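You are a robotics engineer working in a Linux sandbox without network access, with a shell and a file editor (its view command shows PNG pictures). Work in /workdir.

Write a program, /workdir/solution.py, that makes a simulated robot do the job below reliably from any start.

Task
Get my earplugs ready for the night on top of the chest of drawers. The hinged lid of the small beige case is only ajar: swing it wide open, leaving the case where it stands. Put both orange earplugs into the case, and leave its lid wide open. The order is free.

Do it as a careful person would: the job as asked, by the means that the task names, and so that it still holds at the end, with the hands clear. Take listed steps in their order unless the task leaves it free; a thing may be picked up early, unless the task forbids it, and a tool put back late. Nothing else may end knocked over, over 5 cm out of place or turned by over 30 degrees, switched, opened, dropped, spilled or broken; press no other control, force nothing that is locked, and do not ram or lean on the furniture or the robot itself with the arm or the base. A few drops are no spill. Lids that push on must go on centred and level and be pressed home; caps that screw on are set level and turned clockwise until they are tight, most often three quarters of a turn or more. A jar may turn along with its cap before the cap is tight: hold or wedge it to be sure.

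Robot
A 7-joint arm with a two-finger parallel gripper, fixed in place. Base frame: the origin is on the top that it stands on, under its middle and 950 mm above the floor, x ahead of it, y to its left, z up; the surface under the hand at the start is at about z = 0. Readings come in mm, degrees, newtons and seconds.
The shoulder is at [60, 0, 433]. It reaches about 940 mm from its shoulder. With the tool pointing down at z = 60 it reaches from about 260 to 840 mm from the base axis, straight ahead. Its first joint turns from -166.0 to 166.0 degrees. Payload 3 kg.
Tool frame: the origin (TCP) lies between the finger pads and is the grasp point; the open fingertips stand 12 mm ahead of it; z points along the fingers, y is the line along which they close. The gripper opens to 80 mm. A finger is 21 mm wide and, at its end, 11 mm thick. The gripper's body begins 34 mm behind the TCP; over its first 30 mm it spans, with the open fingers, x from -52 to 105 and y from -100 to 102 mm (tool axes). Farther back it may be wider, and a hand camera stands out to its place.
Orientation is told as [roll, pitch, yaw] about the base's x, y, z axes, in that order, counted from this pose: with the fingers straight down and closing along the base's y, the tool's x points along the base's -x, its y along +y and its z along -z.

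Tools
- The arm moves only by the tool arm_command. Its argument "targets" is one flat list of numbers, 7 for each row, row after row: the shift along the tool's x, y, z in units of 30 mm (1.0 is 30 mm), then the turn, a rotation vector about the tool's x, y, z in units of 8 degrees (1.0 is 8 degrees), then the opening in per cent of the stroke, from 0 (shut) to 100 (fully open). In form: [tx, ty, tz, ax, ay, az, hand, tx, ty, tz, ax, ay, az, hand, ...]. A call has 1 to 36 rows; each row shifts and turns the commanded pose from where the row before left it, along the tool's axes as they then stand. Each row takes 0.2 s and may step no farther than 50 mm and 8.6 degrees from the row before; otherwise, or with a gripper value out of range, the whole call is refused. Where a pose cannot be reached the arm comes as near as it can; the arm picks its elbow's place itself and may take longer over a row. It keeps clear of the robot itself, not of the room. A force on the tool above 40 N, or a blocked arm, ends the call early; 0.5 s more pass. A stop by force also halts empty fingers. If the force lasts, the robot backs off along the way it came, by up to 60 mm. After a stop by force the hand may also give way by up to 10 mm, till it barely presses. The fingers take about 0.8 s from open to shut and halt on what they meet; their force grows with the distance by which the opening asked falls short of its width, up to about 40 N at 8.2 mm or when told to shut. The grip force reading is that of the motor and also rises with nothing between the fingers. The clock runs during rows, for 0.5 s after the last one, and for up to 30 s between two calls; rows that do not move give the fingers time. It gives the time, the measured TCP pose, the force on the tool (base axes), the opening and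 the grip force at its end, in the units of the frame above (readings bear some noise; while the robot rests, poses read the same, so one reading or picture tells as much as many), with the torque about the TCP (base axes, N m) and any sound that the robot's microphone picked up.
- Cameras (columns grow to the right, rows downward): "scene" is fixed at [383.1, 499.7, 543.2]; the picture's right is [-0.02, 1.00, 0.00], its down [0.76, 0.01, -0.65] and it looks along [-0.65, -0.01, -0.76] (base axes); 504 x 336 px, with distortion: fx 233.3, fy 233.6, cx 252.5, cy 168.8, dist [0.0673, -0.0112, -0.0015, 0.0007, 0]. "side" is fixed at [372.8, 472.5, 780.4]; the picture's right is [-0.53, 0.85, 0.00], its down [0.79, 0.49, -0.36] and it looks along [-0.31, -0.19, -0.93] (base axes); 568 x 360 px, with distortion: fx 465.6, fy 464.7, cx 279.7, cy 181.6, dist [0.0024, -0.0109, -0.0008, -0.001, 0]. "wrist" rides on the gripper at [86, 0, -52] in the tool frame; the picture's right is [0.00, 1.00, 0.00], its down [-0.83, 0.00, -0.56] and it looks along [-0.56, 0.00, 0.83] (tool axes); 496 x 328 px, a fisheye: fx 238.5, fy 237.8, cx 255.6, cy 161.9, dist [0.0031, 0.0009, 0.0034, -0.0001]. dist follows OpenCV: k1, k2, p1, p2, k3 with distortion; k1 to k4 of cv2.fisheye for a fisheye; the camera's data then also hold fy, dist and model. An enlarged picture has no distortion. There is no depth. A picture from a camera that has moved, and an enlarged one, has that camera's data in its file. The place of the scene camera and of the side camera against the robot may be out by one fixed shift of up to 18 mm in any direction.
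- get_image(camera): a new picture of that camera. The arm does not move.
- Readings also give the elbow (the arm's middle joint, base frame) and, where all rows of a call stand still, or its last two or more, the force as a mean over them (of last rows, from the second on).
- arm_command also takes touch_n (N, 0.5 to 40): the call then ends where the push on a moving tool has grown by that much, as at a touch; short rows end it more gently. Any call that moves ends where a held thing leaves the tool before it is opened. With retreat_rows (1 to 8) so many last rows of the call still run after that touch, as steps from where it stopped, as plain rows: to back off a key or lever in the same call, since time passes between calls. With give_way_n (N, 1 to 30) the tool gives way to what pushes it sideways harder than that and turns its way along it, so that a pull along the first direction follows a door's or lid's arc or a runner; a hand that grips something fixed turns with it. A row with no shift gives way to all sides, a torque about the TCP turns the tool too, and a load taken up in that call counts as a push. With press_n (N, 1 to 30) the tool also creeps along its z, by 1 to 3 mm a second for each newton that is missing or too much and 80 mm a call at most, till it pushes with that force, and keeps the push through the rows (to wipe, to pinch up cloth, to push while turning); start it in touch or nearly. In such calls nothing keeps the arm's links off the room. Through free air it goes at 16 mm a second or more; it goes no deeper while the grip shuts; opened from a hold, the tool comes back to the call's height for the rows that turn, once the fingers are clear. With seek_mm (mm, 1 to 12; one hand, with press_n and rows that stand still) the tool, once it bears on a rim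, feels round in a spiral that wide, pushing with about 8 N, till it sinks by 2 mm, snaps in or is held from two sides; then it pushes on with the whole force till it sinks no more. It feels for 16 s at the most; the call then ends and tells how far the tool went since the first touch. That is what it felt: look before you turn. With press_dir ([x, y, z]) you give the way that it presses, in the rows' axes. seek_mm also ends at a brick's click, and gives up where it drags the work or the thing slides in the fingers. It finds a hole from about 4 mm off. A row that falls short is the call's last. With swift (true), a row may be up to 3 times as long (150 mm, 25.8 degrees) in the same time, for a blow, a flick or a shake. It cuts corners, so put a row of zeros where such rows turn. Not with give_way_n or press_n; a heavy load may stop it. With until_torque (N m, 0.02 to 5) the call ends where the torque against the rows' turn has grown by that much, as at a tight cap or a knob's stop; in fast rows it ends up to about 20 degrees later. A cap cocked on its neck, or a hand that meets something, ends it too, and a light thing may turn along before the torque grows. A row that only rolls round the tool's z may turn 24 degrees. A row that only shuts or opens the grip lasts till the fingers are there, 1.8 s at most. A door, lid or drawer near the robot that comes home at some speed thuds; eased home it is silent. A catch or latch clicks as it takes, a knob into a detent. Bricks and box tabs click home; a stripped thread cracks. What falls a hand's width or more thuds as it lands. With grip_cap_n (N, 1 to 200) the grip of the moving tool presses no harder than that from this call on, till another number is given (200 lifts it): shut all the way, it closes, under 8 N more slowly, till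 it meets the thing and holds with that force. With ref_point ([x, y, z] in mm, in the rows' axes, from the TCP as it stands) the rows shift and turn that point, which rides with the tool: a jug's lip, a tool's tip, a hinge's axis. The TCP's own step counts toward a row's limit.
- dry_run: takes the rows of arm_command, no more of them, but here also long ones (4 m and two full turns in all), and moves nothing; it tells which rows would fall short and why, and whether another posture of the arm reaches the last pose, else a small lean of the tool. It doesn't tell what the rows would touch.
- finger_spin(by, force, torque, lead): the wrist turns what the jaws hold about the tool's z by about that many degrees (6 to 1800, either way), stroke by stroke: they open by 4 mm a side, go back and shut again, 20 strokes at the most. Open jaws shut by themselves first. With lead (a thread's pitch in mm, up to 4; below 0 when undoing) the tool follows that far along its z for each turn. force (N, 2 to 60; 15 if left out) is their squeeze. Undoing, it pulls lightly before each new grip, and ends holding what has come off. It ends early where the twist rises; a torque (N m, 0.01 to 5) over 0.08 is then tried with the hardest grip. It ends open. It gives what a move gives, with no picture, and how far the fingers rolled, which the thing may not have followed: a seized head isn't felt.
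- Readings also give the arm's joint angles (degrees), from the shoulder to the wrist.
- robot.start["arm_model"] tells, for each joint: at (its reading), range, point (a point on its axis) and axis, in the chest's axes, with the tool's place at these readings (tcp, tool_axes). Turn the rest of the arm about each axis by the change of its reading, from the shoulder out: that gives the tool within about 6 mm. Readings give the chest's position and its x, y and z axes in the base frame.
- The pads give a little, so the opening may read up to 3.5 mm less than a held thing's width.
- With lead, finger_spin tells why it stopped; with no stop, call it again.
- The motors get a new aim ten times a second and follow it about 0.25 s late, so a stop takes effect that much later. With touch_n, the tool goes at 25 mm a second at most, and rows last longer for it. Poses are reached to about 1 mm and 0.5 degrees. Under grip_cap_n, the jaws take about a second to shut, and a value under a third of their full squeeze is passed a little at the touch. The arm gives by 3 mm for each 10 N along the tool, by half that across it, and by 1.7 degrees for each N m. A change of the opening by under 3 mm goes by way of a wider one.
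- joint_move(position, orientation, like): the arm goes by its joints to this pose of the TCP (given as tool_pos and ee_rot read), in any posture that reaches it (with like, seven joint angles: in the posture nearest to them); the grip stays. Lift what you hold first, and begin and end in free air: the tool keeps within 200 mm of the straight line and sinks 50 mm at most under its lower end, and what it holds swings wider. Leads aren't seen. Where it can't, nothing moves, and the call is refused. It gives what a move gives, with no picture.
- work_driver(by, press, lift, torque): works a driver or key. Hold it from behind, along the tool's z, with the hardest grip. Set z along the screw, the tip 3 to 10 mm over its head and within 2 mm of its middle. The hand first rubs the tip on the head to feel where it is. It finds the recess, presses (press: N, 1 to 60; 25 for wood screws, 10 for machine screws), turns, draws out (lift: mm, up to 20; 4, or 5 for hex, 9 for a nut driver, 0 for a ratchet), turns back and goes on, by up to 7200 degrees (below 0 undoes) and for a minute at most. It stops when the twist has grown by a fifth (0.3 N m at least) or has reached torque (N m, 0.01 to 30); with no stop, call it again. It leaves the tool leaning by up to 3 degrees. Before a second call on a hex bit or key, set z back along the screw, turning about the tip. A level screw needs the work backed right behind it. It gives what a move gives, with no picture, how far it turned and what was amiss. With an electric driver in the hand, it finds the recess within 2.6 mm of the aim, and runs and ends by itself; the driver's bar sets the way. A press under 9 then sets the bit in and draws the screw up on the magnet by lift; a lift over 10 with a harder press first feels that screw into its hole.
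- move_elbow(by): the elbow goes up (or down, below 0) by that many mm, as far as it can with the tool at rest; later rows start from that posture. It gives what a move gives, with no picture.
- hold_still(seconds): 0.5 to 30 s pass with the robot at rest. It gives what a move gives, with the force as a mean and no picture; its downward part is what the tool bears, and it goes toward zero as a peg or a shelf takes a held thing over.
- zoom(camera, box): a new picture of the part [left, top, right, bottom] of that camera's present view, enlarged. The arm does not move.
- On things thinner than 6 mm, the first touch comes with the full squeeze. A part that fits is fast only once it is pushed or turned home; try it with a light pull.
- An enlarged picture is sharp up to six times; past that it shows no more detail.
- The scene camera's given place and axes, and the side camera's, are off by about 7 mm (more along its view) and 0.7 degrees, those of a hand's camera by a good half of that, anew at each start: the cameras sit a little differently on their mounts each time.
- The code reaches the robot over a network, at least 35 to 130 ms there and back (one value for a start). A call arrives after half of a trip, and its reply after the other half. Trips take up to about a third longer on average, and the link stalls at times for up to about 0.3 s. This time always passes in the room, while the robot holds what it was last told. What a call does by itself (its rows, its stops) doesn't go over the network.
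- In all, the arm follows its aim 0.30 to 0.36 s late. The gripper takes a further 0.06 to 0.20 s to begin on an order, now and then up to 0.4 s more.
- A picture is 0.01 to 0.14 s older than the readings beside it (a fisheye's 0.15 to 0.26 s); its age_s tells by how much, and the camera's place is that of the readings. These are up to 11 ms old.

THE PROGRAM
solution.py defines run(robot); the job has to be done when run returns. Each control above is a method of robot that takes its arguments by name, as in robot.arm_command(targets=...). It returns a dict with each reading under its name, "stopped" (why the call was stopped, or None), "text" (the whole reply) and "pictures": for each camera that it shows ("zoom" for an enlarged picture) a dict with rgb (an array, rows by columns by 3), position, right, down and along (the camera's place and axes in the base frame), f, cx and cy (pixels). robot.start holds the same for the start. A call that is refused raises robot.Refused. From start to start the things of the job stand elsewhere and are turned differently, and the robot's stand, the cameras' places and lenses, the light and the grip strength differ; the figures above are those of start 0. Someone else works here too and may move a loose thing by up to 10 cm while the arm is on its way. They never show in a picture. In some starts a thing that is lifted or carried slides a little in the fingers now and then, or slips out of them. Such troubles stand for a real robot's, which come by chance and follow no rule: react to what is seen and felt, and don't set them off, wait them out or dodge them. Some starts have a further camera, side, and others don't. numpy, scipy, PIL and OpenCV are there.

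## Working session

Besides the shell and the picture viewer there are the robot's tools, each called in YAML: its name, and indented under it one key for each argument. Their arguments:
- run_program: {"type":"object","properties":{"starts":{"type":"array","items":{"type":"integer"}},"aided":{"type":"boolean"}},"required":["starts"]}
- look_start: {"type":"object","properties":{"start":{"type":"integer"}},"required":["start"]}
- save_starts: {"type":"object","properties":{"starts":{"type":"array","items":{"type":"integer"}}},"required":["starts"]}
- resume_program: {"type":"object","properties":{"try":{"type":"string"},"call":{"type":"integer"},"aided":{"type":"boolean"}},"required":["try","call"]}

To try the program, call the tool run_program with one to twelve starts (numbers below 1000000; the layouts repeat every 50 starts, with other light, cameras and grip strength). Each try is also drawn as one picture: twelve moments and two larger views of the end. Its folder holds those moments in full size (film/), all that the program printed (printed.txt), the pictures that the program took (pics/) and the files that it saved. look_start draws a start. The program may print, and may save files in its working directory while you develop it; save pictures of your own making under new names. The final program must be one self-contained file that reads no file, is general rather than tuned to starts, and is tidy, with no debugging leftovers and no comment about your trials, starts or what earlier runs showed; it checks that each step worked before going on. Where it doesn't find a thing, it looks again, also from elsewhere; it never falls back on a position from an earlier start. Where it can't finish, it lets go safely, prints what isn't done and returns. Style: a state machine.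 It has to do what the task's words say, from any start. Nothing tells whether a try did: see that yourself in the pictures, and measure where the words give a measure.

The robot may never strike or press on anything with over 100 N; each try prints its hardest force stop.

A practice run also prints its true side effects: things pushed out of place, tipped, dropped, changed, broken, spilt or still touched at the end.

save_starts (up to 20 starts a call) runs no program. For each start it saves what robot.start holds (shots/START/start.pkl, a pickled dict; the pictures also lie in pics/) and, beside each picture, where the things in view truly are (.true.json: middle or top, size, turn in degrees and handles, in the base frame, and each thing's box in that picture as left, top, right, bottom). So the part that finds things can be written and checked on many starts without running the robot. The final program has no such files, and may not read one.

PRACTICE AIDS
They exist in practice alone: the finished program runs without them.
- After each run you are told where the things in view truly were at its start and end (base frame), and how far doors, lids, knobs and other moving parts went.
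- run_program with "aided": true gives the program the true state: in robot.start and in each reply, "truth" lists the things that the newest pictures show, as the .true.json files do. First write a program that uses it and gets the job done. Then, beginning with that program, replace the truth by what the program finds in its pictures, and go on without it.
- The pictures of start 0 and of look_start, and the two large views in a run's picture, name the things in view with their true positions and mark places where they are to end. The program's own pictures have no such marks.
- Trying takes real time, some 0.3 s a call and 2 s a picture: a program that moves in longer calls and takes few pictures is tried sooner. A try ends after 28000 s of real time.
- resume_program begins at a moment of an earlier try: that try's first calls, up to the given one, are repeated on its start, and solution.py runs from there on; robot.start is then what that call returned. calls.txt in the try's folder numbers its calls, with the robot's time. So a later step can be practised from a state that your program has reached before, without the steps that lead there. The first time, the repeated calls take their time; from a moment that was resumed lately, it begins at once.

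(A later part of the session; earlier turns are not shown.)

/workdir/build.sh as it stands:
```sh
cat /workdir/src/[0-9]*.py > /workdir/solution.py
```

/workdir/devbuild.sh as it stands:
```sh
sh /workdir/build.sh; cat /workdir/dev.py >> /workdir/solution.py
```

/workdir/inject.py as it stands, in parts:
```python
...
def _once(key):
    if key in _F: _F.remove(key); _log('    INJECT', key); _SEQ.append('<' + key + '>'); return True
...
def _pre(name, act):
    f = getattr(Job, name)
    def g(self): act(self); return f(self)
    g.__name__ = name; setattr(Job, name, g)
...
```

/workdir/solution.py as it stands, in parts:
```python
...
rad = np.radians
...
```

```bash
cd /workdir; sh devbuild.sh; cat inject.py >> solution.py; cat >> solution.py <<'E'
_pre('open_lid', lambda s: _once('lid8') and setattr(s, 'case', replace(s.case, lid=s.case.lid + rad(8))))
FAULTS = ['lid8', 'slip']
E
python3 -c "import solution"
```

```text
(no output)
```

run_program:
  starts: [229,207,216]
  aided: true

```text
start 229: the program ran to its end; ended at 299 s after 169 calls; force stops 0; side effects: none; picture: runs/050_start229/film.png
truly, at the start (base frame, mm): earplug case lid middle [428.0, 321.0, 28.0], turned to 29.6 degrees (shut 0.0, open 115.0); orange earplug middle [198.0, 481.0, 4.0], turned 135.0 degrees; beige earplug case middle [426.0, 325.0, 8.0], turned -163.0 degrees; orange earplug middle [311.0, 453.0, 4.0], turned 135.0 degrees; black usb charger middle [474.0, 389.0, 13.0], turned -135.0 degrees
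truly, at the end (base frame, mm): earplug case lid middle [438.0, 292.0, 33.0], turned to 114.4 degrees (shut 0.0, open 115.0); orange earplug middle [428.0, 332.0, 9.0], turned 94.0 degrees; beige earplug case middle [427.0, 323.0, 8.0], turned -162.0 degrees; orange earplug middle [433.0, 316.0, 9.0], turned 108.0 degrees; black usb charger middle [474.0, 389.0, 13.0], turned -135.0 degrees
truly, parts that move: earplug case lid turns from 0 (shut) to 115 (open) degrees: 29.6 at the start, 29.6 to 114.4 on the way, 114.4 at the end; top chest drawer slides from 0 (shut) to 343 (open) mm: 0 at the start, 0 to 0 on the way, 0 at the end
Done: both earplugs lie in the case and its lid is wide open.
F F V S i <lid8> L L i L i c P h <slip> D h i c c P h D i c S i c P h D i c W
areas [0.87, 0.9, 1.84] stops 0 travelfail 0

start 207: the program ran to its end; ended at 294 s after 165 calls; force stops 0; side effects: none; picture: runs/050_start207/film.png
truly, at the start (base frame, mm): earplug case lid middle [600.0, 153.0, 178.0], turned to 29.6 degrees (shut 0.0, open 115.0); orange earplug middle [420.0, -100.0, 154.0], turned -90.0 degrees; beige earplug case middle [597.0, 156.0, 158.0], turned -141.0 degrees; orange earplug middle [360.0, 0.0, 154.0], turned -90.0 degrees; black usb charger middle [290.0, 160.0, 163.0], turned 0.0 degrees
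truly, at the end (base frame, mm): earplug case lid middle [620.0, 129.0, 183.0], turned to 114.0 degrees (shut 0.0, open 115.0); orange earplug middle [602.0, 158.0, 159.0], turned -46.0 degrees; beige earplug case middle [599.0, 154.0, 158.0], turned -140.0 degrees; orange earplug middle [604.0, 145.0, 159.0], turned 148.0 degrees; black usb charger middle [290.0, 160.0, 163.0], turned 0.0 degrees; face cloth middle [819.0, 21.0, 153.0]
truly, parts that move: earplug case lid turns from 0 (shut) to 115 (open) degrees: 29.6 at the start, 29.3 to 114 on the way, 114 at the end; top chest drawer slides from 0 (shut) to 343 (open) mm: 0 at the start, 0 to 0 on the way, 0 at the end; second chest drawer slides from 0 (shut) to 343 (open) mm: 0 at the start, 0 to 0 on the way, 0 at the end
Done: both earplugs lie in the case and its lid is wide open.
F F V S i <lid8> L L i c P h <slip> D h i c c P h D i c S i c P h D i c W
areas [0.92, 1.0, 2.02] stops 0 travelfail 0

start 216: the program ran to its end; ended at 269 s after 148 calls; force stops 0; side effects: none; picture: runs/050_start216/film.png
truly, at the start (base frame, mm): earplug case lid middle [300.0, 327.0, 28.0], turned to 29.6 degrees (shut 0.0, open 115.0); orange earplug middle [198.0, 481.0, 4.0], turned 135.0 degrees; beige earplug case middle [296.0, 327.0, 8.0], turned -84.0 degrees; orange earplug middle [311.0, 453.0, 4.0], turned 135.0 degrees; black usb charger middle [474.0, 389.0, 13.0], turned -135.0 degrees; top chest drawer middle [180.0, 244.0, -140.0], slid to 0.0 (shut 0.0, open 343.0); face cloth middle [2.0, 113.0, 3.0]
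truly, at the end (base frame, mm): earplug case lid middle [330.0, 331.0, 34.0], turned to 106.9 degrees (shut 0.0, open 115.0); orange earplug middle [310.0, 326.0, 9.0], turned 13.0 degrees; beige earplug case middle [299.0, 327.0, 8.0], turned -84.0 degrees; orange earplug middle [298.0, 323.0, 9.0], turned 6.0 degrees; black usb charger middle [474.0, 389.0, 13.0], turned -135.0 degrees
truly, parts that move: earplug case lid turns from 0 (shut) to 115 (open) degrees: 29.6 at the start, 29.6 to 107.1 on the way, 106.9 at the end; top chest drawer slides from 0 (shut) to 343 (open) mm: 0 at the start, 0 to 0 on the way, 0 at the end; second chest drawer slides from 0 (shut) to 343 (open) mm: 0 at the start, 0 to 0 on the way, 0 at the end
Done: both earplugs lie in the case and its lid is wide open.
F F V S i <lid8> L i c P h <slip> D h i c c P h D i c S i c P h D i c W
areas [0.97, 1.02, 1.96] stops 0 travelfail 0
```

```bash
cd /workdir; sh build.sh; md5sum solution.py sol_clean_v2.py.txt; grep -c -E "dev logging|FAULTS|pickle|open\(" solution.py
```

```text
1eca0fa2fb3d800963d9564e58afe4c0  solution.py
1eca0fa2fb3d800963d9564e58afe4c0  sol_clean_v2.py.txt
0
```

run_program:
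  starts: [50030,51031,52032,53034,54035,55036,56037,57038,58039,59040,60041,61043]

```text
start 50030: the program ran to its end; ended at 210 s after 110 calls; force stops 0; side effects: none; picture: runs/051_start50030/film.png
truly, at the start (base frame, mm): earplug case lid middle [466.0, 63.0, 178.0], turned to 29.6 degrees (shut 0.0, open 115.0); orange earplug middle [420.0, -100.0, 154.0], turned -90.0 degrees; beige earplug case middle [467.0, 59.0, 158.0], turned 10.0 degrees; orange earplug middle [360.0, 0.0, 154.0], turned -90.0 degrees; black usb charger middle [290.0, 160.0, 163.0], turned 0.0 degrees; top chest drawer middle [600.0, 54.0, 10.0], slid to 0.0 (shut 0.0, open 343.0)
truly, at the end (base frame, mm): earplug case lid middle [461.0, 92.0, 183.0], turned to 113.7 degrees (shut 0.0, open 115.0); orange earplug middle [470.0, 51.0, 159.0], turned 111.0 degrees; beige earplug case middle [467.0, 60.0, 158.0], turned 11.0 degrees; orange earplug middle [472.0, 66.0, 159.0], turned 103.0 degrees; black usb charger middle [290.0, 160.0, 163.0], turned 0.0 degrees
truly, parts that move: earplug case lid turns from 0 (shut) to 115 (open) degrees: 29.6 at the start, 29.6 to 113.7 on the way, 113.7 at the end; top chest drawer slides from 0 (shut) to 343 (open) mm: 0 at the start, 0 to 0 on the way, 0 at the end; second chest drawer slides from 0 (shut) to 343 (open) mm: 0 at the start, 0 to 0 on the way, 0 at the end
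Done: both earplugs lie in the case and its lid is wide open.

start 51031: the program ran to its end; ended at 224 s after 109 calls; force stops 0; side effects: none; picture: runs/051_start51031/film.png
truly, at the start (base frame, mm): earplug case lid middle [401.0, -477.0, 178.0], turned to 29.6 degrees (shut 0.0, open 115.0); orange earplug middle [226.0, -368.0, 154.0], turned -135.0 degrees; beige earplug case middle [405.0, -476.0, 158.0], turned 107.0 degrees; orange earplug middle [255.0, -255.0, 154.0], turned -135.0 degrees; black usb charger middle [318.0, -92.0, 163.0], turned -45.0 degrees; face cloth middle [594.0, -564.0, 153.0]
truly, at the end (base frame, mm): earplug case lid middle [373.0, -486.0, 183.0], turned to 114.4 degrees (shut 0.0, open 115.0); orange earplug middle [397.0, -482.0, 159.0], turned 8.0 degrees; beige earplug case middle [405.0, -476.0, 158.0], turned 107.0 degrees; orange earplug middle [409.0, -470.0, 159.0], turned -178.0 degrees; black usb charger middle [318.0, -92.0, 163.0], turned -45.0 degrees
truly, parts that move: earplug case lid turns from 0 (shut) to 115 (open) degrees: 29.6 at the start, 29.6 to 114.4 on the way, 114.4 at the end
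Done: both earplugs lie in the case and its lid is wide open.

start 52032: the program ran to its end; ended at 237 s after 115 calls; force stops 0; side effects: none; picture: runs/051_start52032/film.png
truly, at the start (base frame, mm): earplug case lid middle [347.0, 214.0, 28.0], turned to 29.6 degrees (shut 0.0, open 115.0); orange earplug middle [163.0, 445.0, 4.0], turned 135.0 degrees; beige earplug case middle [344.0, 216.0, 8.0], turned -135.0 degrees; orange earplug middle [276.0, 417.0, 4.0], turned 135.0 degrees; black usb charger middle [438.0, 354.0, 13.0], turned -135.0 degrees
truly, at the end (base frame, mm): earplug case lid middle [368.0, 195.0, 33.0], turned to 114.7 degrees (shut 0.0, open 115.0); orange earplug middle [345.0, 216.0, 9.0], turned 25.0 degrees; beige earplug case middle [345.0, 218.0, 8.0], turned -135.0 degrees; orange earplug middle [351.0, 210.0, 9.0], turned -46.0 degrees; black usb charger middle [438.0, 354.0, 13.0], turned -135.0 degrees
truly, parts that move: earplug case lid turns from 0 (shut) to 115 (open) degrees: 29.6 at the start, 29.2 to 115 on the way, 114.7 at the end; top chest drawer slides from 0 (shut) to 343 (open) mm: 0 at the start, 0 to 0 on the way, 0 at the end; second chest drawer slides from 0 (shut) to 343 (open) mm: 0 at the start, 0 to 0 on the way, 0 at the end
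Done: both earplugs lie in the case and its lid is wide open.

start 53034: the program ran to its end; ended at 193 s after 98 calls; force stops 0; side effects: none; picture: runs/051_start53034/film.png
truly, at the start (base frame, mm): earplug case lid middle [603.0, 92.0, 178.0], turned to 29.6 degrees (shut 0.0, open 115.0); orange earplug middle [420.0, -100.0, 154.0], turned -90.0 degrees; beige earplug case middle [601.0, 89.0, 158.0], turned -33.0 degrees; orange earplug middle [360.0, 0.0, 154.0], turned -90.0 degrees; black usb charger middle [290.0, 160.0, 163.0], turned 0.0 degrees; top chest drawer middle [600.0, 54.0, 10.0], slid to 0.0 (shut 0.0, open 343.0)
truly, at the end (base frame, mm): earplug case lid middle [617.0, 116.0, 183.0], turned to 115.0 degrees (shut 0.0, open 115.0); orange earplug middle [604.0, 88.0, 159.0], turned 47.0 degrees; beige earplug case middle [600.0, 88.0, 158.0], turned -32.0 degrees; orange earplug middle [595.0, 81.0, 159.0], turned -141.0 degrees; black usb charger middle [290.0, 160.0, 163.0], turned 0.0 degrees; face cloth middle [819.0, 21.0, 153.0]
truly, parts that move: earplug case lid turns from 0 (shut) to 115 (open) degrees: 29.6 at the start, 29.2 to 115 on the way, 115 at the end; top chest drawer slides from 0 (shut) to 343 (open) mm: 0 at the start, 0 to 0 on the way, 0 at the end; second chest drawer slides from 0 (shut) to 343 (open) mm: 0 at the start, 0 to 0 on the way, 0 at the end
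Done: both earplugs lie in the case and its lid is wide open.

start 54035: the program ran to its end; ended at 247 s after 128 calls; force stops 0; side effects: none; picture: runs/051_start54035/film.png
truly, at the start (base frame, mm): earplug case lid middle [115.0, 369.0, 28.0], turned to 29.6 degrees (shut 0.0, open 115.0); orange earplug middle [163.0, 445.0, 4.0], turned 135.0 degrees; beige earplug case middle [112.0, 371.0, 8.0], turned -112.0 degrees; orange earplug middle [276.0, 417.0, 4.0], turned 135.0 degrees; black usb charger middle [438.0, 354.0, 13.0], turned -135.0 degrees
truly, at the end (base frame, mm): earplug case lid middle [144.0, 357.0, 33.0], turned to 114.2 degrees (shut 0.0, open 115.0); orange earplug middle [117.0, 361.0, 9.0], turned -21.0 degrees; beige earplug case middle [114.0, 369.0, 8.0], turned -113.0 degrees; orange earplug middle [105.0, 376.0, 9.0], turned 150.0 degrees; black usb charger middle [438.0, 354.0, 13.0], turned -135.0 degrees
truly, parts that move: earplug case lid turns from 0 (shut) to 115 (open) degrees: 29.6 at the start, 29.4 to 114.2 on the way, 114.2 at the end
Done: both earplugs lie in the case and its lid is wide open.

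start 55036: the program ran to its end; ended at 207 s after 99 calls; force stops 0; side effects: none; picture: runs/051_start55036/film.png
truly, at the start (base frame, mm): earplug case lid middle [575.0, 103.0, 178.0], turned to 29.6 degrees (shut 0.0, open 115.0); orange earplug middle [420.0, -100.0, 154.0], turned -90.0 degrees; beige earplug case middle [577.0, 107.0, 158.0], turned 155.0 degrees; orange earplug middle [360.0, 0.0, 154.0], turned -90.0 degrees; black usb charger middle [290.0, 160.0, 163.0], turned 0.0 degrees
truly, at the end (base frame, mm): earplug case lid middle [562.0, 73.0, 183.0], turned to 115.0 degrees (shut 0.0, open 115.0); orange earplug middle [578.0, 92.0, 159.0], turned 57.0 degrees; beige earplug case middle [576.0, 103.0, 158.0], turned 155.0 degrees; orange earplug middle [581.0, 110.0, 159.0], turned -115.0 degrees; black usb charger middle [290.0, 160.0, 163.0], turned 0.0 degrees
truly, parts that move: earplug case lid turns from 0 (shut) to 115 (open) degrees: 29.6 at the start, 29.4 to 115 on the way, 115 at the end; top chest drawer slides from 0 (shut) to 343 (open) mm: 0 at the start, 0 to 0 on the way, 0 at the end; second chest drawer slides from 0 (shut) to 343 (open) mm: 0 at the start, 0 to 0 on the way, 0 at the end
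Done: both earplugs lie in the case and its lid is wide open.

start 56037: the program ran to its end; ended at 205 s after 107 calls; force stops 0; side effects: none; picture: runs/051_start56037/film.png
truly, at the start (base frame, mm): earplug case lid middle [244.0, 349.0, 28.0], turned to 29.6 degrees (shut 0.0, open 115.0); orange earplug middle [198.0, 481.0, 4.0], turned 135.0 degrees; beige earplug case middle [246.0, 345.0, 8.0], turned 30.0 degrees; orange earplug middle [311.0, 453.0, 4.0], turned 135.0 degrees
truly, at the end (base frame, mm): earplug case lid middle [229.0, 376.0, 33.0], turned to 112.7 degrees (shut 0.0, open 115.0); orange earplug middle [244.0, 344.0, 9.0], turned 115.0 degrees; beige earplug case middle [245.0, 348.0, 8.0], turned 30.0 degrees; orange earplug middle [257.0, 343.0, 9.0], turned 131.0 degrees; black usb charger middle [474.0, 389.0, 13.0], turned -135.0 degrees
truly, parts that move: earplug case lid turns from 0 (shut) to 115 (open) degrees: 29.6 at the start, 29.6 to 112.7 on the way, 112.7 at the end
Done: both earplugs lie in the case and its lid is wide open.

start 57038: the program ran to its end; ended at 234 s after 120 calls; force stops 0; side effects: none; picture: runs/051_start57038/film.png
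truly, at the start (base frame, mm): earplug case lid middle [163.0, 373.0, 28.0], turned to 29.6 degrees (shut 0.0, open 115.0); orange earplug middle [198.0, 481.0, 4.0], turned 135.0 degrees; beige earplug case middle [163.0, 377.0, 8.0], turned 180.0 degrees; orange earplug middle [311.0, 453.0, 4.0], turned 135.0 degrees; black usb charger middle [474.0, 389.0, 13.0], turned -135.0 degrees; face cloth middle [2.0, 113.0, 3.0]
truly, at the end (base frame, mm): earplug case lid middle [163.0, 343.0, 33.0], turned to 114.0 degrees (shut 0.0, open 115.0); orange earplug middle [165.0, 370.0, 9.0], turned -80.0 degrees; beige earplug case middle [163.0, 376.0, 8.0], turned 179.0 degrees; orange earplug middle [171.0, 386.0, 9.0], turned 81.0 degrees; black usb charger middle [474.0, 389.0, 13.0], turned -135.0 degrees
truly, parts that move: earplug case lid turns from 0 (shut) to 115 (open) degrees: 29.6 at the start, 29.4 to 114 on the way, 114 at the end
Done: both earplugs lie in the case and its lid is wide open.

start 58039: the program ran to its end; ended at 188 s after 91 calls; force stops 0; side effects: none; picture: runs/051_start58039/film.png
truly, at the start (base frame, mm): earplug case lid middle [541.0, -327.0, 178.0], turned to 29.6 degrees (shut 0.0, open 115.0); orange earplug middle [226.0, -368.0, 154.0], turned -135.0 degrees; beige earplug case middle [540.0, -330.0, 158.0], turned -26.0 degrees; orange earplug middle [255.0, -255.0, 154.0], turned -135.0 degrees; black usb charger middle [318.0, -92.0, 163.0], turned -45.0 degrees
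truly, at the end (base frame, mm): earplug case lid middle [554.0, -298.0, 183.0], turned to 115.0 degrees (shut 0.0, open 115.0); orange earplug middle [535.0, -337.0, 159.0], turned -129.0 degrees; beige earplug case middle [539.0, -328.0, 158.0], turned -27.0 degrees; orange earplug middle [539.0, -329.0, 159.0], turned 61.0 degrees; black usb charger middle [318.0, -92.0, 163.0], turned -45.0 degrees
truly, parts that move: earplug case lid turns from 0 (shut) to 115 (open) degrees: 29.6 at the start, 29.5 to 115 on the way, 115 at the end; top chest drawer slides from 0 (shut) to 343 (open) mm: 0 at the start, 0 to 0 on the way, 0 at the end; second chest drawer slides from 0 (shut) to 343 (open) mm: 0 at the start, 0 to 0 on the way, 0 at the end
Done: both earplugs lie in the case and its lid is wide open.

start 59040: the program ran to its end; ended at 204 s after 103 calls; force stops 0; side effects: none; picture: runs/051_start59040/film.png
truly, at the start (base frame, mm): earplug case lid middle [312.0, 220.0, 28.0], turned to 29.6 degrees (shut 0.0, open 115.0); orange earplug middle [198.0, 481.0, 4.0], turned 135.0 degrees; beige earplug case middle [316.0, 221.0, 8.0], turned 107.0 degrees; orange earplug middle [311.0, 453.0, 4.0], turned 135.0 degrees; black usb charger middle [474.0, 389.0, 13.0], turned -135.0 degrees
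truly, at the end (base frame, mm): earplug case lid middle [285.0, 211.0, 33.0], turned to 113.5 degrees (shut 0.0, open 115.0); orange earplug middle [310.0, 213.0, 9.0], turned -174.0 degrees; beige earplug case middle [317.0, 220.0, 8.0], turned 106.0 degrees; orange earplug middle [320.0, 231.0, 9.0], turned 44.0 degrees; black usb charger middle [474.0, 389.0, 13.0], turned -135.0 degrees
truly, parts that move: earplug case lid turns from 0 (shut) to 115 (open) degrees: 29.6 at the start, 29.1 to 113.5 on the way, 113.5 at the end; top chest drawer slides from 0 (shut) to 343 (open) mm: 0 at the start, 0 to 0 on the way, 0 at the end; second chest drawer slides from 0 (shut) to 343 (open) mm: 0 at the start, 0 to 0 on the way, 0 at the end
Done: both earplugs lie in the case and its lid is wide open.

start 60041: the program ran to its end; ended at 206 s after 103 calls; force stops 0; side effects: none; picture: runs/051_start60041/film.png
truly, at the start (base frame, mm): earplug case lid middle [443.0, -26.0, 28.0], turned to 29.6 degrees (shut 0.0, open 115.0); orange earplug middle [380.0, 200.0, 4.0], turned 90.0 degrees; beige earplug case middle [439.0, -25.0, 8.0], turned -114.0 degrees; orange earplug middle [440.0, 100.0, 4.0], turned 90.0 degrees; black usb charger middle [510.0, -60.0, 13.0], turned -180.0 degrees
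truly, at the end (base frame, mm): earplug case lid middle [469.0, -37.0, 33.0], turned to 114.4 degrees (shut 0.0, open 115.0); orange earplug middle [444.0, -21.0, 9.0], turned -161.0 degrees; beige earplug case middle [439.0, -23.0, 8.0], turned -113.0 degrees; orange earplug middle [429.0, -22.0, 9.0], turned 167.0 degrees; black usb charger middle [510.0, -60.0, 13.0], turned -180.0 degrees
truly, parts that move: earplug case lid turns from 0 (shut) to 115 (open) degrees: 29.6 at the start, 29.6 to 114.4 on the way, 114.4 at the end; top chest drawer slides from 0 (shut) to 343 (open) mm: 0 at the start, 0 to 0 on the way, 0 at the end; second chest drawer slides from 0 (shut) to 343 (open) mm: 0 at the start, 0 to 0 on the way, 0 at the end
Done: both earplugs lie in the case and its lid is wide open.

start 61043: the program ran to its end; ended at 176 s after 89 calls; force stops 0; side effects: none; picture: runs/051_start61043/film.png
truly, at the start (base frame, mm): earplug case lid middle [573.0, 98.0, 178.0], turned to 29.6 degrees (shut 0.0, open 115.0); orange earplug middle [420.0, -100.0, 154.0], turned -90.0 degrees; beige earplug case middle [569.0, 100.0, 158.0], turned -116.0 degrees; orange earplug middle [360.0, 0.0, 154.0], turned -90.0 degrees; black usb charger middle [290.0, 160.0, 163.0], turned 0.0 degrees
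truly, at the end (base frame, mm): earplug case lid middle [602.0, 84.0, 183.0], turned to 115.0 degrees (shut 0.0, open 115.0); orange earplug middle [579.0, 92.0, 159.0], turned -119.0 degrees; beige earplug case middle [572.0, 99.0, 158.0], turned -116.0 degrees; orange earplug middle [570.0, 98.0, 159.0], turned -41.0 degrees; black usb charger middle [290.0, 160.0, 163.0], turned 0.0 degrees; face cloth middle [819.0, 21.0, 153.0]
truly, parts that move: earplug case lid turns from 0 (shut) to 115 (open) degrees: 29.6 at the start, 29.3 to 115 on the way, 115 at the end; top chest drawer slides from 0 (shut) to 343 (open) mm: 0 at the start, 0 to 0 on the way, 0 at the end
Done: both earplugs lie in the case and its lid is wide open.
```

run_program:
  starts: [62044,63045,64003,65048,66005,67019,68023,69025,70028,71029,72042,73047]

```text
start 62044: the program ran to its end; ended at 217 s after 111 calls; force stops 0; side effects: none; picture: runs/052_start62044/film.png
truly, at the start (base frame, mm): earplug case lid middle [266.0, 518.0, 28.0], turned to 29.6 degrees (shut 0.0, open 115.0); orange earplug middle [198.0, 481.0, 4.0], turned 135.0 degrees; beige earplug case middle [263.0, 516.0, 8.0], turned -58.0 degrees; orange earplug middle [311.0, 453.0, 4.0], turned 135.0 degrees; black usb charger middle [474.0, 389.0, 13.0], turned -135.0 degrees
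truly, at the end (base frame, mm): earplug case lid middle [293.0, 537.0, 33.0], turned to 115.0 degrees (shut 0.0, open 115.0); orange earplug middle [267.0, 513.0, 9.0], turned -146.0 degrees; beige earplug case middle [265.0, 519.0, 8.0], turned -58.0 degrees; orange earplug middle [254.0, 516.0, 9.0], turned -150.0 degrees; black usb charger middle [474.0, 389.0, 13.0], turned -135.0 degrees
truly, parts that move: earplug case lid turns from 0 (shut) to 115 (open) degrees: 29.6 at the start, 29.3 to 115 on the way, 115 at the end; top chest drawer slides from 0 (shut) to 343 (open) mm: 0 at the start, 0 to 0 on the way, 0 at the end
Done: both earplugs lie in the case and its lid is wide open.

start 63045: the program ran to its end; ended at 197 s after 104 calls; force stops 0; side effects: none; picture: runs/052_start63045/film.png
truly, at the start (base frame, mm): earplug case lid middle [292.0, 476.0, 28.0], turned to 29.6 degrees (shut 0.0, open 115.0); orange earplug middle [163.0, 445.0, 4.0], turned 135.0 degrees; beige earplug case middle [295.0, 473.0, 8.0], turned 47.0 degrees; orange earplug middle [276.0, 417.0, 4.0], turned 135.0 degrees; black usb charger middle [438.0, 354.0, 13.0], turned -135.0 degrees
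truly, at the end (base frame, mm): earplug case lid middle [267.0, 494.0, 33.0], turned to 114.4 degrees (shut 0.0, open 115.0); orange earplug middle [283.0, 463.0, 9.0], turned -166.0 degrees; beige earplug case middle [291.0, 472.0, 8.0], turned 47.0 degrees; orange earplug middle [300.0, 480.0, 9.0], turned 26.0 degrees; black usb charger middle [438.0, 354.0, 13.0], turned -135.0 degrees
truly, parts that move: earplug case lid turns from 0 (shut) to 115 (open) degrees: 29.6 at the start, 29.4 to 114.4 on the way, 114.4 at the end; top chest drawer slides from 0 (shut) to 343 (open) mm: 0 at the start, 0 to 0 on the way, 0 at the end; second chest drawer slides from 0 (shut) to 343 (open) mm: 0 at the start, 0 to 0 on the way, 0 at the end
Done: both earplugs lie in the case and its lid is wide open.

start 64003: the program ran to its end; ended at 310 s after 152 calls; force stops 0; side effects: none; picture: runs/052_start64003/film.png
truly, at the start (base frame, mm): earplug case lid middle [282.0, 266.0, 28.0], turned to 29.6 degrees (shut 0.0, open 115.0); orange earplug middle [430.0, 150.0, 4.0], turned 90.0 degrees; beige earplug case middle [286.0, 265.0, 8.0], turned 78.0 degrees; orange earplug middle [490.0, 50.0, 4.0], turned 90.0 degrees
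truly, at the end (base frame, mm): earplug case lid middle [247.0, 271.0, 34.0], turned to 107.8 degrees (shut 0.0, open 115.0); orange earplug middle [283.0, 254.0, 9.0], turned 147.0 degrees; beige earplug case middle [276.0, 262.0, 8.0], turned 72.0 degrees; orange earplug middle [277.0, 264.0, 9.0], turned -17.0 degrees; black usb charger middle [560.0, -110.0, 13.0], turned -180.0 degrees
truly, parts that move: earplug case lid turns from 0 (shut) to 115 (open) degrees: 29.6 at the start, 29.6 to 107.8 on the way, 107.8 at the end; top chest drawer slides from 0 (shut) to 343 (open) mm: 0 at the start, 0 to 0 on the way, 0 at the end; second chest drawer slides from 0 (shut) to 343 (open) mm: 0 at the start, 0 to 0 on the way, 0 at the end
Done: both earplugs lie in the case and its lid is wide open.

start 65048: the program ran to its end; ended at 261 s after 128 calls; force stops 0; side effects: none; picture: runs/052_start65048/film.png
truly, at the start (base frame, mm): earplug case lid middle [96.0, 510.0, 28.0], turned to 29.6 degrees (shut 0.0, open 115.0); orange earplug middle [163.0, 445.0, 4.0], turned 135.0 degrees; beige earplug case middle [95.0, 514.0, 8.0], turned -176.0 degrees; orange earplug middle [276.0, 417.0, 4.0], turned 135.0 degrees; black usb charger middle [438.0, 354.0, 13.0], turned -135.0 degrees
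truly, at the end (base frame, mm): earplug case lid middle [96.0, 475.0, 33.0], turned to 114.9 degrees (shut 0.0, open 115.0); orange earplug middle [103.0, 518.0, 9.0], turned 100.0 degrees; beige earplug case middle [97.0, 508.0, 8.0], turned 178.0 degrees; orange earplug middle [89.0, 502.0, 9.0], turned 58.0 degrees; black usb charger middle [438.0, 354.0, 13.0], turned -135.0 degrees
truly, parts that move: earplug case lid turns from 0 (shut) to 115 (open) degrees: 29.6 at the start, 29.6 to 115 on the way, 114.9 at the end
Done: both earplugs lie in the case and its lid is wide open.

start 66005: the program ran to its end; ended at 252 s after 119 calls; force stops 0; side effects: none; picture: runs/052_start66005/film.png
truly, at the start (base frame, mm): earplug case lid middle [257.0, -177.0, 178.0], turned to 29.6 degrees (shut 0.0, open 115.0); orange earplug middle [226.0, -368.0, 154.0], turned -135.0 degrees; beige earplug case middle [260.0, -175.0, 158.0], turned 132.0 degrees; orange earplug middle [255.0, -255.0, 154.0], turned -135.0 degrees; black usb charger middle [318.0, -92.0, 163.0], turned -45.0 degrees
truly, at the end (base frame, mm): earplug case lid middle [232.0, -199.0, 183.0], turned to 114.0 degrees (shut 0.0, open 115.0); orange earplug middle [254.0, -185.0, 159.0], turned -166.0 degrees; beige earplug case middle [256.0, -177.0, 158.0], turned 131.0 degrees; orange earplug middle [262.0, -169.0, 159.0], turned 30.0 degrees; black usb charger middle [318.0, -92.0, 163.0], turned -45.0 degrees
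truly, parts that move: earplug case lid turns from 0 (shut) to 115 (open) degrees: 29.6 at the start, 29.6 to 114 on the way, 114 at the end; top chest drawer slides from 0 (shut) to 343 (open) mm: 0 at the start, 0 to 0 on the way, 0 at the end; second chest drawer slides from 0 (shut) to 343 (open) mm: 0 at the start, 0 to 0 on the way, 0 at the end
Done: both earplugs lie in the case and its lid is wide open.

start 67019: the program ran to its end; ended at 332 s after 167 calls; force stops 0; side effects: none; picture: runs/052_start67019/film.png
truly, at the start (base frame, mm): earplug case lid middle [101.0, 511.0, 28.0], turned to 29.6 degrees (shut 0.0, open 115.0); orange earplug middle [163.0, 445.0, 4.0], turned 135.0 degrees; beige earplug case middle [97.0, 513.0, 8.0], turned -114.0 degrees; orange earplug middle [276.0, 417.0, 4.0], turned 135.0 degrees; black usb charger middle [438.0, 354.0, 13.0], turned -135.0 degrees
truly, at the end (base frame, mm): earplug case lid middle [128.0, 497.0, 33.0], turned to 114.8 degrees (shut 0.0, open 115.0); orange earplug middle [101.0, 504.0, 9.0], turned 141.0 degrees; beige earplug case middle [98.0, 511.0, 8.0], turned -115.0 degrees; orange earplug middle [92.0, 519.0, 9.0], turned -40.0 degrees; black usb charger middle [438.0, 354.0, 13.0], turned -135.0 degrees
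truly, parts that move: earplug case lid turns from 0 (shut) to 115 (open) degrees: 29.6 at the start, 29.3 to 114.8 on the way, 114.8 at the end; top chest drawer slides from 0 (shut) to 343 (open) mm: 0 at the start, 0 to 0 on the way, 0 at the end; second chest drawer slides from 0 (shut) to 343 (open) mm: 0 at the start, 0 to 0 on the way, 0 at the end
Done: both earplugs lie in the case and its lid is wide open.

start 68023: the program ran to its end; ended at 297 s after 144 calls; force stops 0; side effects: none; picture: runs/052_start68023/film.png
truly, at the start (base frame, mm): earplug case lid middle [481.0, -64.0, 28.0], turned to 29.6 degrees (shut 0.0, open 115.0); orange earplug middle [481.0, -198.0, 4.0], turned 45.0 degrees; beige earplug case middle [477.0, -64.0, 8.0], turned -91.0 degrees; orange earplug middle [452.0, -311.0, 4.0], turned 45.0 degrees; black usb charger middle [389.0, -474.0, 13.0], turned 135.0 degrees
truly, at the end (base frame, mm): earplug case lid middle [515.0, -63.0, 33.0], turned to 111.8 degrees (shut 0.0, open 115.0); orange earplug middle [479.0, -64.0, 9.0], turned -13.0 degrees; beige earplug case middle [483.0, -63.0, 8.0], turned -89.0 degrees; orange earplug middle [489.0, -67.0, 9.0], turned -36.0 degrees; black usb charger middle [389.0, -474.0, 13.0], turned 135.0 degrees
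truly, parts that move: earplug case lid turns from 0 (shut) to 115 (open) degrees: 29.6 at the start, 29.6 to 111.8 on the way, 111.8 at the end; top chest drawer slides from 0 (shut) to 343 (open) mm: 0 at the start, 0 to 0 on the way, 0 at the end; second chest drawer slides from 0 (shut) to 343 (open) mm: 0 at the start, 0 to 0 on the way, 0 at the end
Done: both earplugs lie in the case and its lid is wide open.

start 69025: the program ran to its end; ended at 178 s after 90 calls; force stops 0; side effects: none; picture: runs/052_start69025/film.png
truly, at the start (base frame, mm): earplug case lid middle [517.0, -355.0, 178.0], turned to 29.6 degrees (shut 0.0, open 115.0); orange earplug middle [226.0, -368.0, 154.0], turned -135.0 degrees; beige earplug case middle [514.0, -358.0, 158.0], turned -40.0 degrees; orange earplug middle [255.0, -255.0, 154.0], turned -135.0 degrees; black usb charger middle [318.0, -92.0, 163.0], turned -45.0 degrees
truly, at the end (base frame, mm): earplug case lid middle [536.0, -332.0, 183.0], turned to 113.8 degrees (shut 0.0, open 115.0); orange earplug middle [508.0, -363.0, 159.0], turned -140.0 degrees; beige earplug case middle [515.0, -357.0, 158.0], turned -39.0 degrees; orange earplug middle [514.0, -355.0, 159.0], turned -131.0 degrees; black usb charger middle [318.0, -92.0, 163.0], turned -45.0 degrees
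truly, parts that move: earplug case lid turns from 0 (shut) to 115 (open) degrees: 29.6 at the start, 28.8 to 113.8 on the way, 113.8 at the end
Done: both earplugs lie in the case and its lid is wide open.

start 70028: the program ran to its end; ended at 245 s after 120 calls; force stops 0; side effects: none; picture: runs/052_start70028/film.png
truly, at the start (base frame, mm): earplug case lid middle [308.0, -396.0, 178.0], turned to 29.6 degrees (shut 0.0, open 115.0); orange earplug middle [226.0, -368.0, 154.0], turned -135.0 degrees; beige earplug case middle [311.0, -400.0, 158.0], turned 40.0 degrees; orange earplug middle [255.0, -255.0, 154.0], turned -135.0 degrees; black usb charger middle [318.0, -92.0, 163.0], turned -45.0 degrees
truly, at the end (base frame, mm): earplug case lid middle [288.0, -376.0, 183.0], turned to 112.9 degrees (shut 0.0, open 115.0); orange earplug middle [308.0, -389.0, 159.0], turned -52.0 degrees; beige earplug case middle [309.0, -401.0, 158.0], turned 40.0 degrees; orange earplug middle [316.0, -408.0, 159.0], turned 127.0 degrees; black usb charger middle [318.0, -92.0, 163.0], turned -45.0 degrees
truly, parts that move: earplug case lid turns from 0 (shut) to 115 (open) degrees: 29.6 at the start, 29.3 to 112.9 on the way, 112.9 at the end; second chest drawer slides from 0 (shut) to 343 (open) mm: 0 at the start, 0 to 0 on the way, 0 at the end
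Done: both earplugs lie in the case and its lid is wide open.

start 71029: the program ran to its end; ended at 195 s after 96 calls; force stops 0; side effects: none; picture: runs/052_start71029/film.png
truly, at the start (base frame, mm): earplug case lid middle [428.0, 321.0, 28.0], turned to 29.6 degrees (shut 0.0, open 115.0); orange earplug middle [198.0, 481.0, 4.0], turned 135.0 degrees; beige earplug case middle [426.0, 325.0, 8.0], turned -163.0 degrees; orange earplug middle [311.0, 453.0, 4.0], turned 135.0 degrees
truly, at the end (base frame, mm): earplug case lid middle [437.0, 292.0, 33.0], turned to 115.0 degrees (shut 0.0, open 115.0); orange earplug middle [432.0, 327.0, 9.0], turned 154.0 degrees; beige earplug case middle [427.0, 324.0, 8.0], turned -162.0 degrees; orange earplug middle [417.0, 326.0, 9.0], turned 119.0 degrees; black usb charger middle [474.0, 389.0, 13.0], turned -135.0 degrees
truly, parts that move: earplug case lid turns from 0 (shut) to 115 (open) degrees: 29.6 at the start, 29.6 to 115 on the way, 115 at the end; top chest drawer slides from 0 (shut) to 343 (open) mm: 0 at the start, 0 to 0 on the way, 0 at the end; second chest drawer slides from 0 (shut) to 343 (open) mm: 0 at the start, 0 to 0 on the way, 0 at the end
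Done: both earplugs lie in the case and its lid is wide open.

start 72042: the program ran to its end; ended at 320 s after 153 calls; force stops 0; side effects: none; picture: runs/052_start72042/film.png
truly, at the start (base frame, mm): earplug case lid middle [46.0, 349.0, 28.0], turned to 29.6 degrees (shut 0.0, open 115.0); orange earplug middle [233.0, 445.0, 4.0], turned 135.0 degrees; beige earplug case middle [50.0, 351.0, 8.0], turned 113.0 degrees; orange earplug middle [346.0, 417.0, 4.0], turned 135.0 degrees; black usb charger middle [509.0, 354.0, 13.0], turned -135.0 degrees
truly, at the end (base frame, mm): earplug case lid middle [13.0, 338.0, 33.0], turned to 111.3 degrees (shut 0.0, open 115.0); orange earplug middle [46.0, 348.0, 9.0], turned 33.0 degrees; beige earplug case middle [43.0, 348.0, 8.0], turned 109.0 degrees; orange earplug middle [52.0, 355.0, 9.0], turned -72.0 degrees; black usb charger middle [509.0, 354.0, 13.0], turned -135.0 degrees
truly, parts that move: earplug case lid turns from 0 (shut) to 115 (open) degrees: 29.6 at the start, 29.6 to 111.3 on the way, 111.3 at the end
Done: both earplugs lie in the case and its lid is wide open.

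start 73047: the program ran to its end; ended at 244 s after 125 calls; force stops 0; side effects: none; picture: runs/052_start73047/film.png
truly, at the start (base frame, mm): earplug case lid middle [582.0, -137.0, 178.0], turned to 29.6 degrees (shut 0.0, open 115.0); orange earplug middle [420.0, -100.0, 154.0], turned -90.0 degrees; beige earplug case middle [580.0, -133.0, 158.0], turned -156.0 degrees; orange earplug middle [360.0, 0.0, 154.0], turned -90.0 degrees; black usb charger middle [290.0, 160.0, 163.0], turned 0.0 degrees; face cloth middle [819.0, 21.0, 153.0]
truly, at the end (base frame, mm): earplug case lid middle [601.0, -167.0, 183.0], turned to 115.0 degrees (shut 0.0, open 115.0); orange earplug middle [595.0, -144.0, 159.0], turned 117.0 degrees; beige earplug case middle [587.0, -136.0, 158.0], turned -156.0 degrees; orange earplug middle [582.0, -129.0, 159.0], turned -45.0 degrees; black usb charger middle [290.0, 160.0, 163.0], turned 0.0 degrees; face cloth middle [819.0, 21.0, 153.0]
truly, parts that move: earplug case lid turns from 0 (shut) to 115 (open) degrees: 29.6 at the start, 28.7 to 115 on the way, 115 at the end
Done: both earplugs lie in the case and its lid is wide open.
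```

View /workdir/runs/052_start72042/film.png

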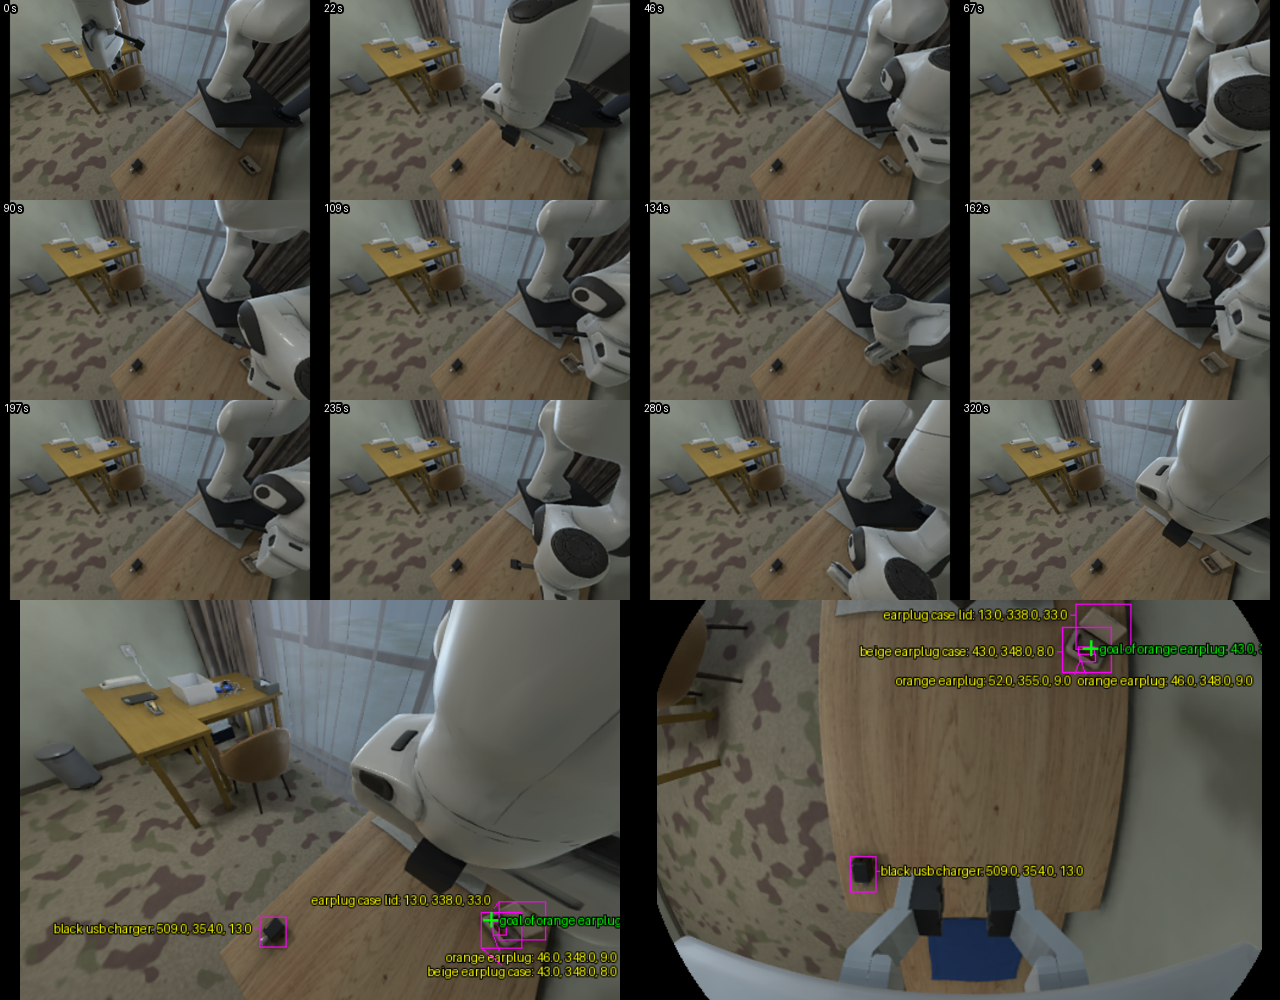

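```bash
cd /workdir; md5sum solution.py runs/052_start72042/solution.py runs/051_start50030/solution.py; grep -n -E "truth|pickle|open\(|imwrite|print\(" solution.py
```

```text
1eca0fa2fb3d800963d9564e58afe4c0  solution.py
1eca0fa2fb3d800963d9564e58afe4c0  runs/052_start72042/solution.py
1eca0fa2fb3d800963d9564e58afe4c0  runs/051_start50030/solution.py
1534:            print("Done: both earplugs lie in the case and its lid is wide open.")
1841:        print(f"Stopped: {trouble}. Not done: {'; '.join(left) or 'taking the hand away'}.")
```

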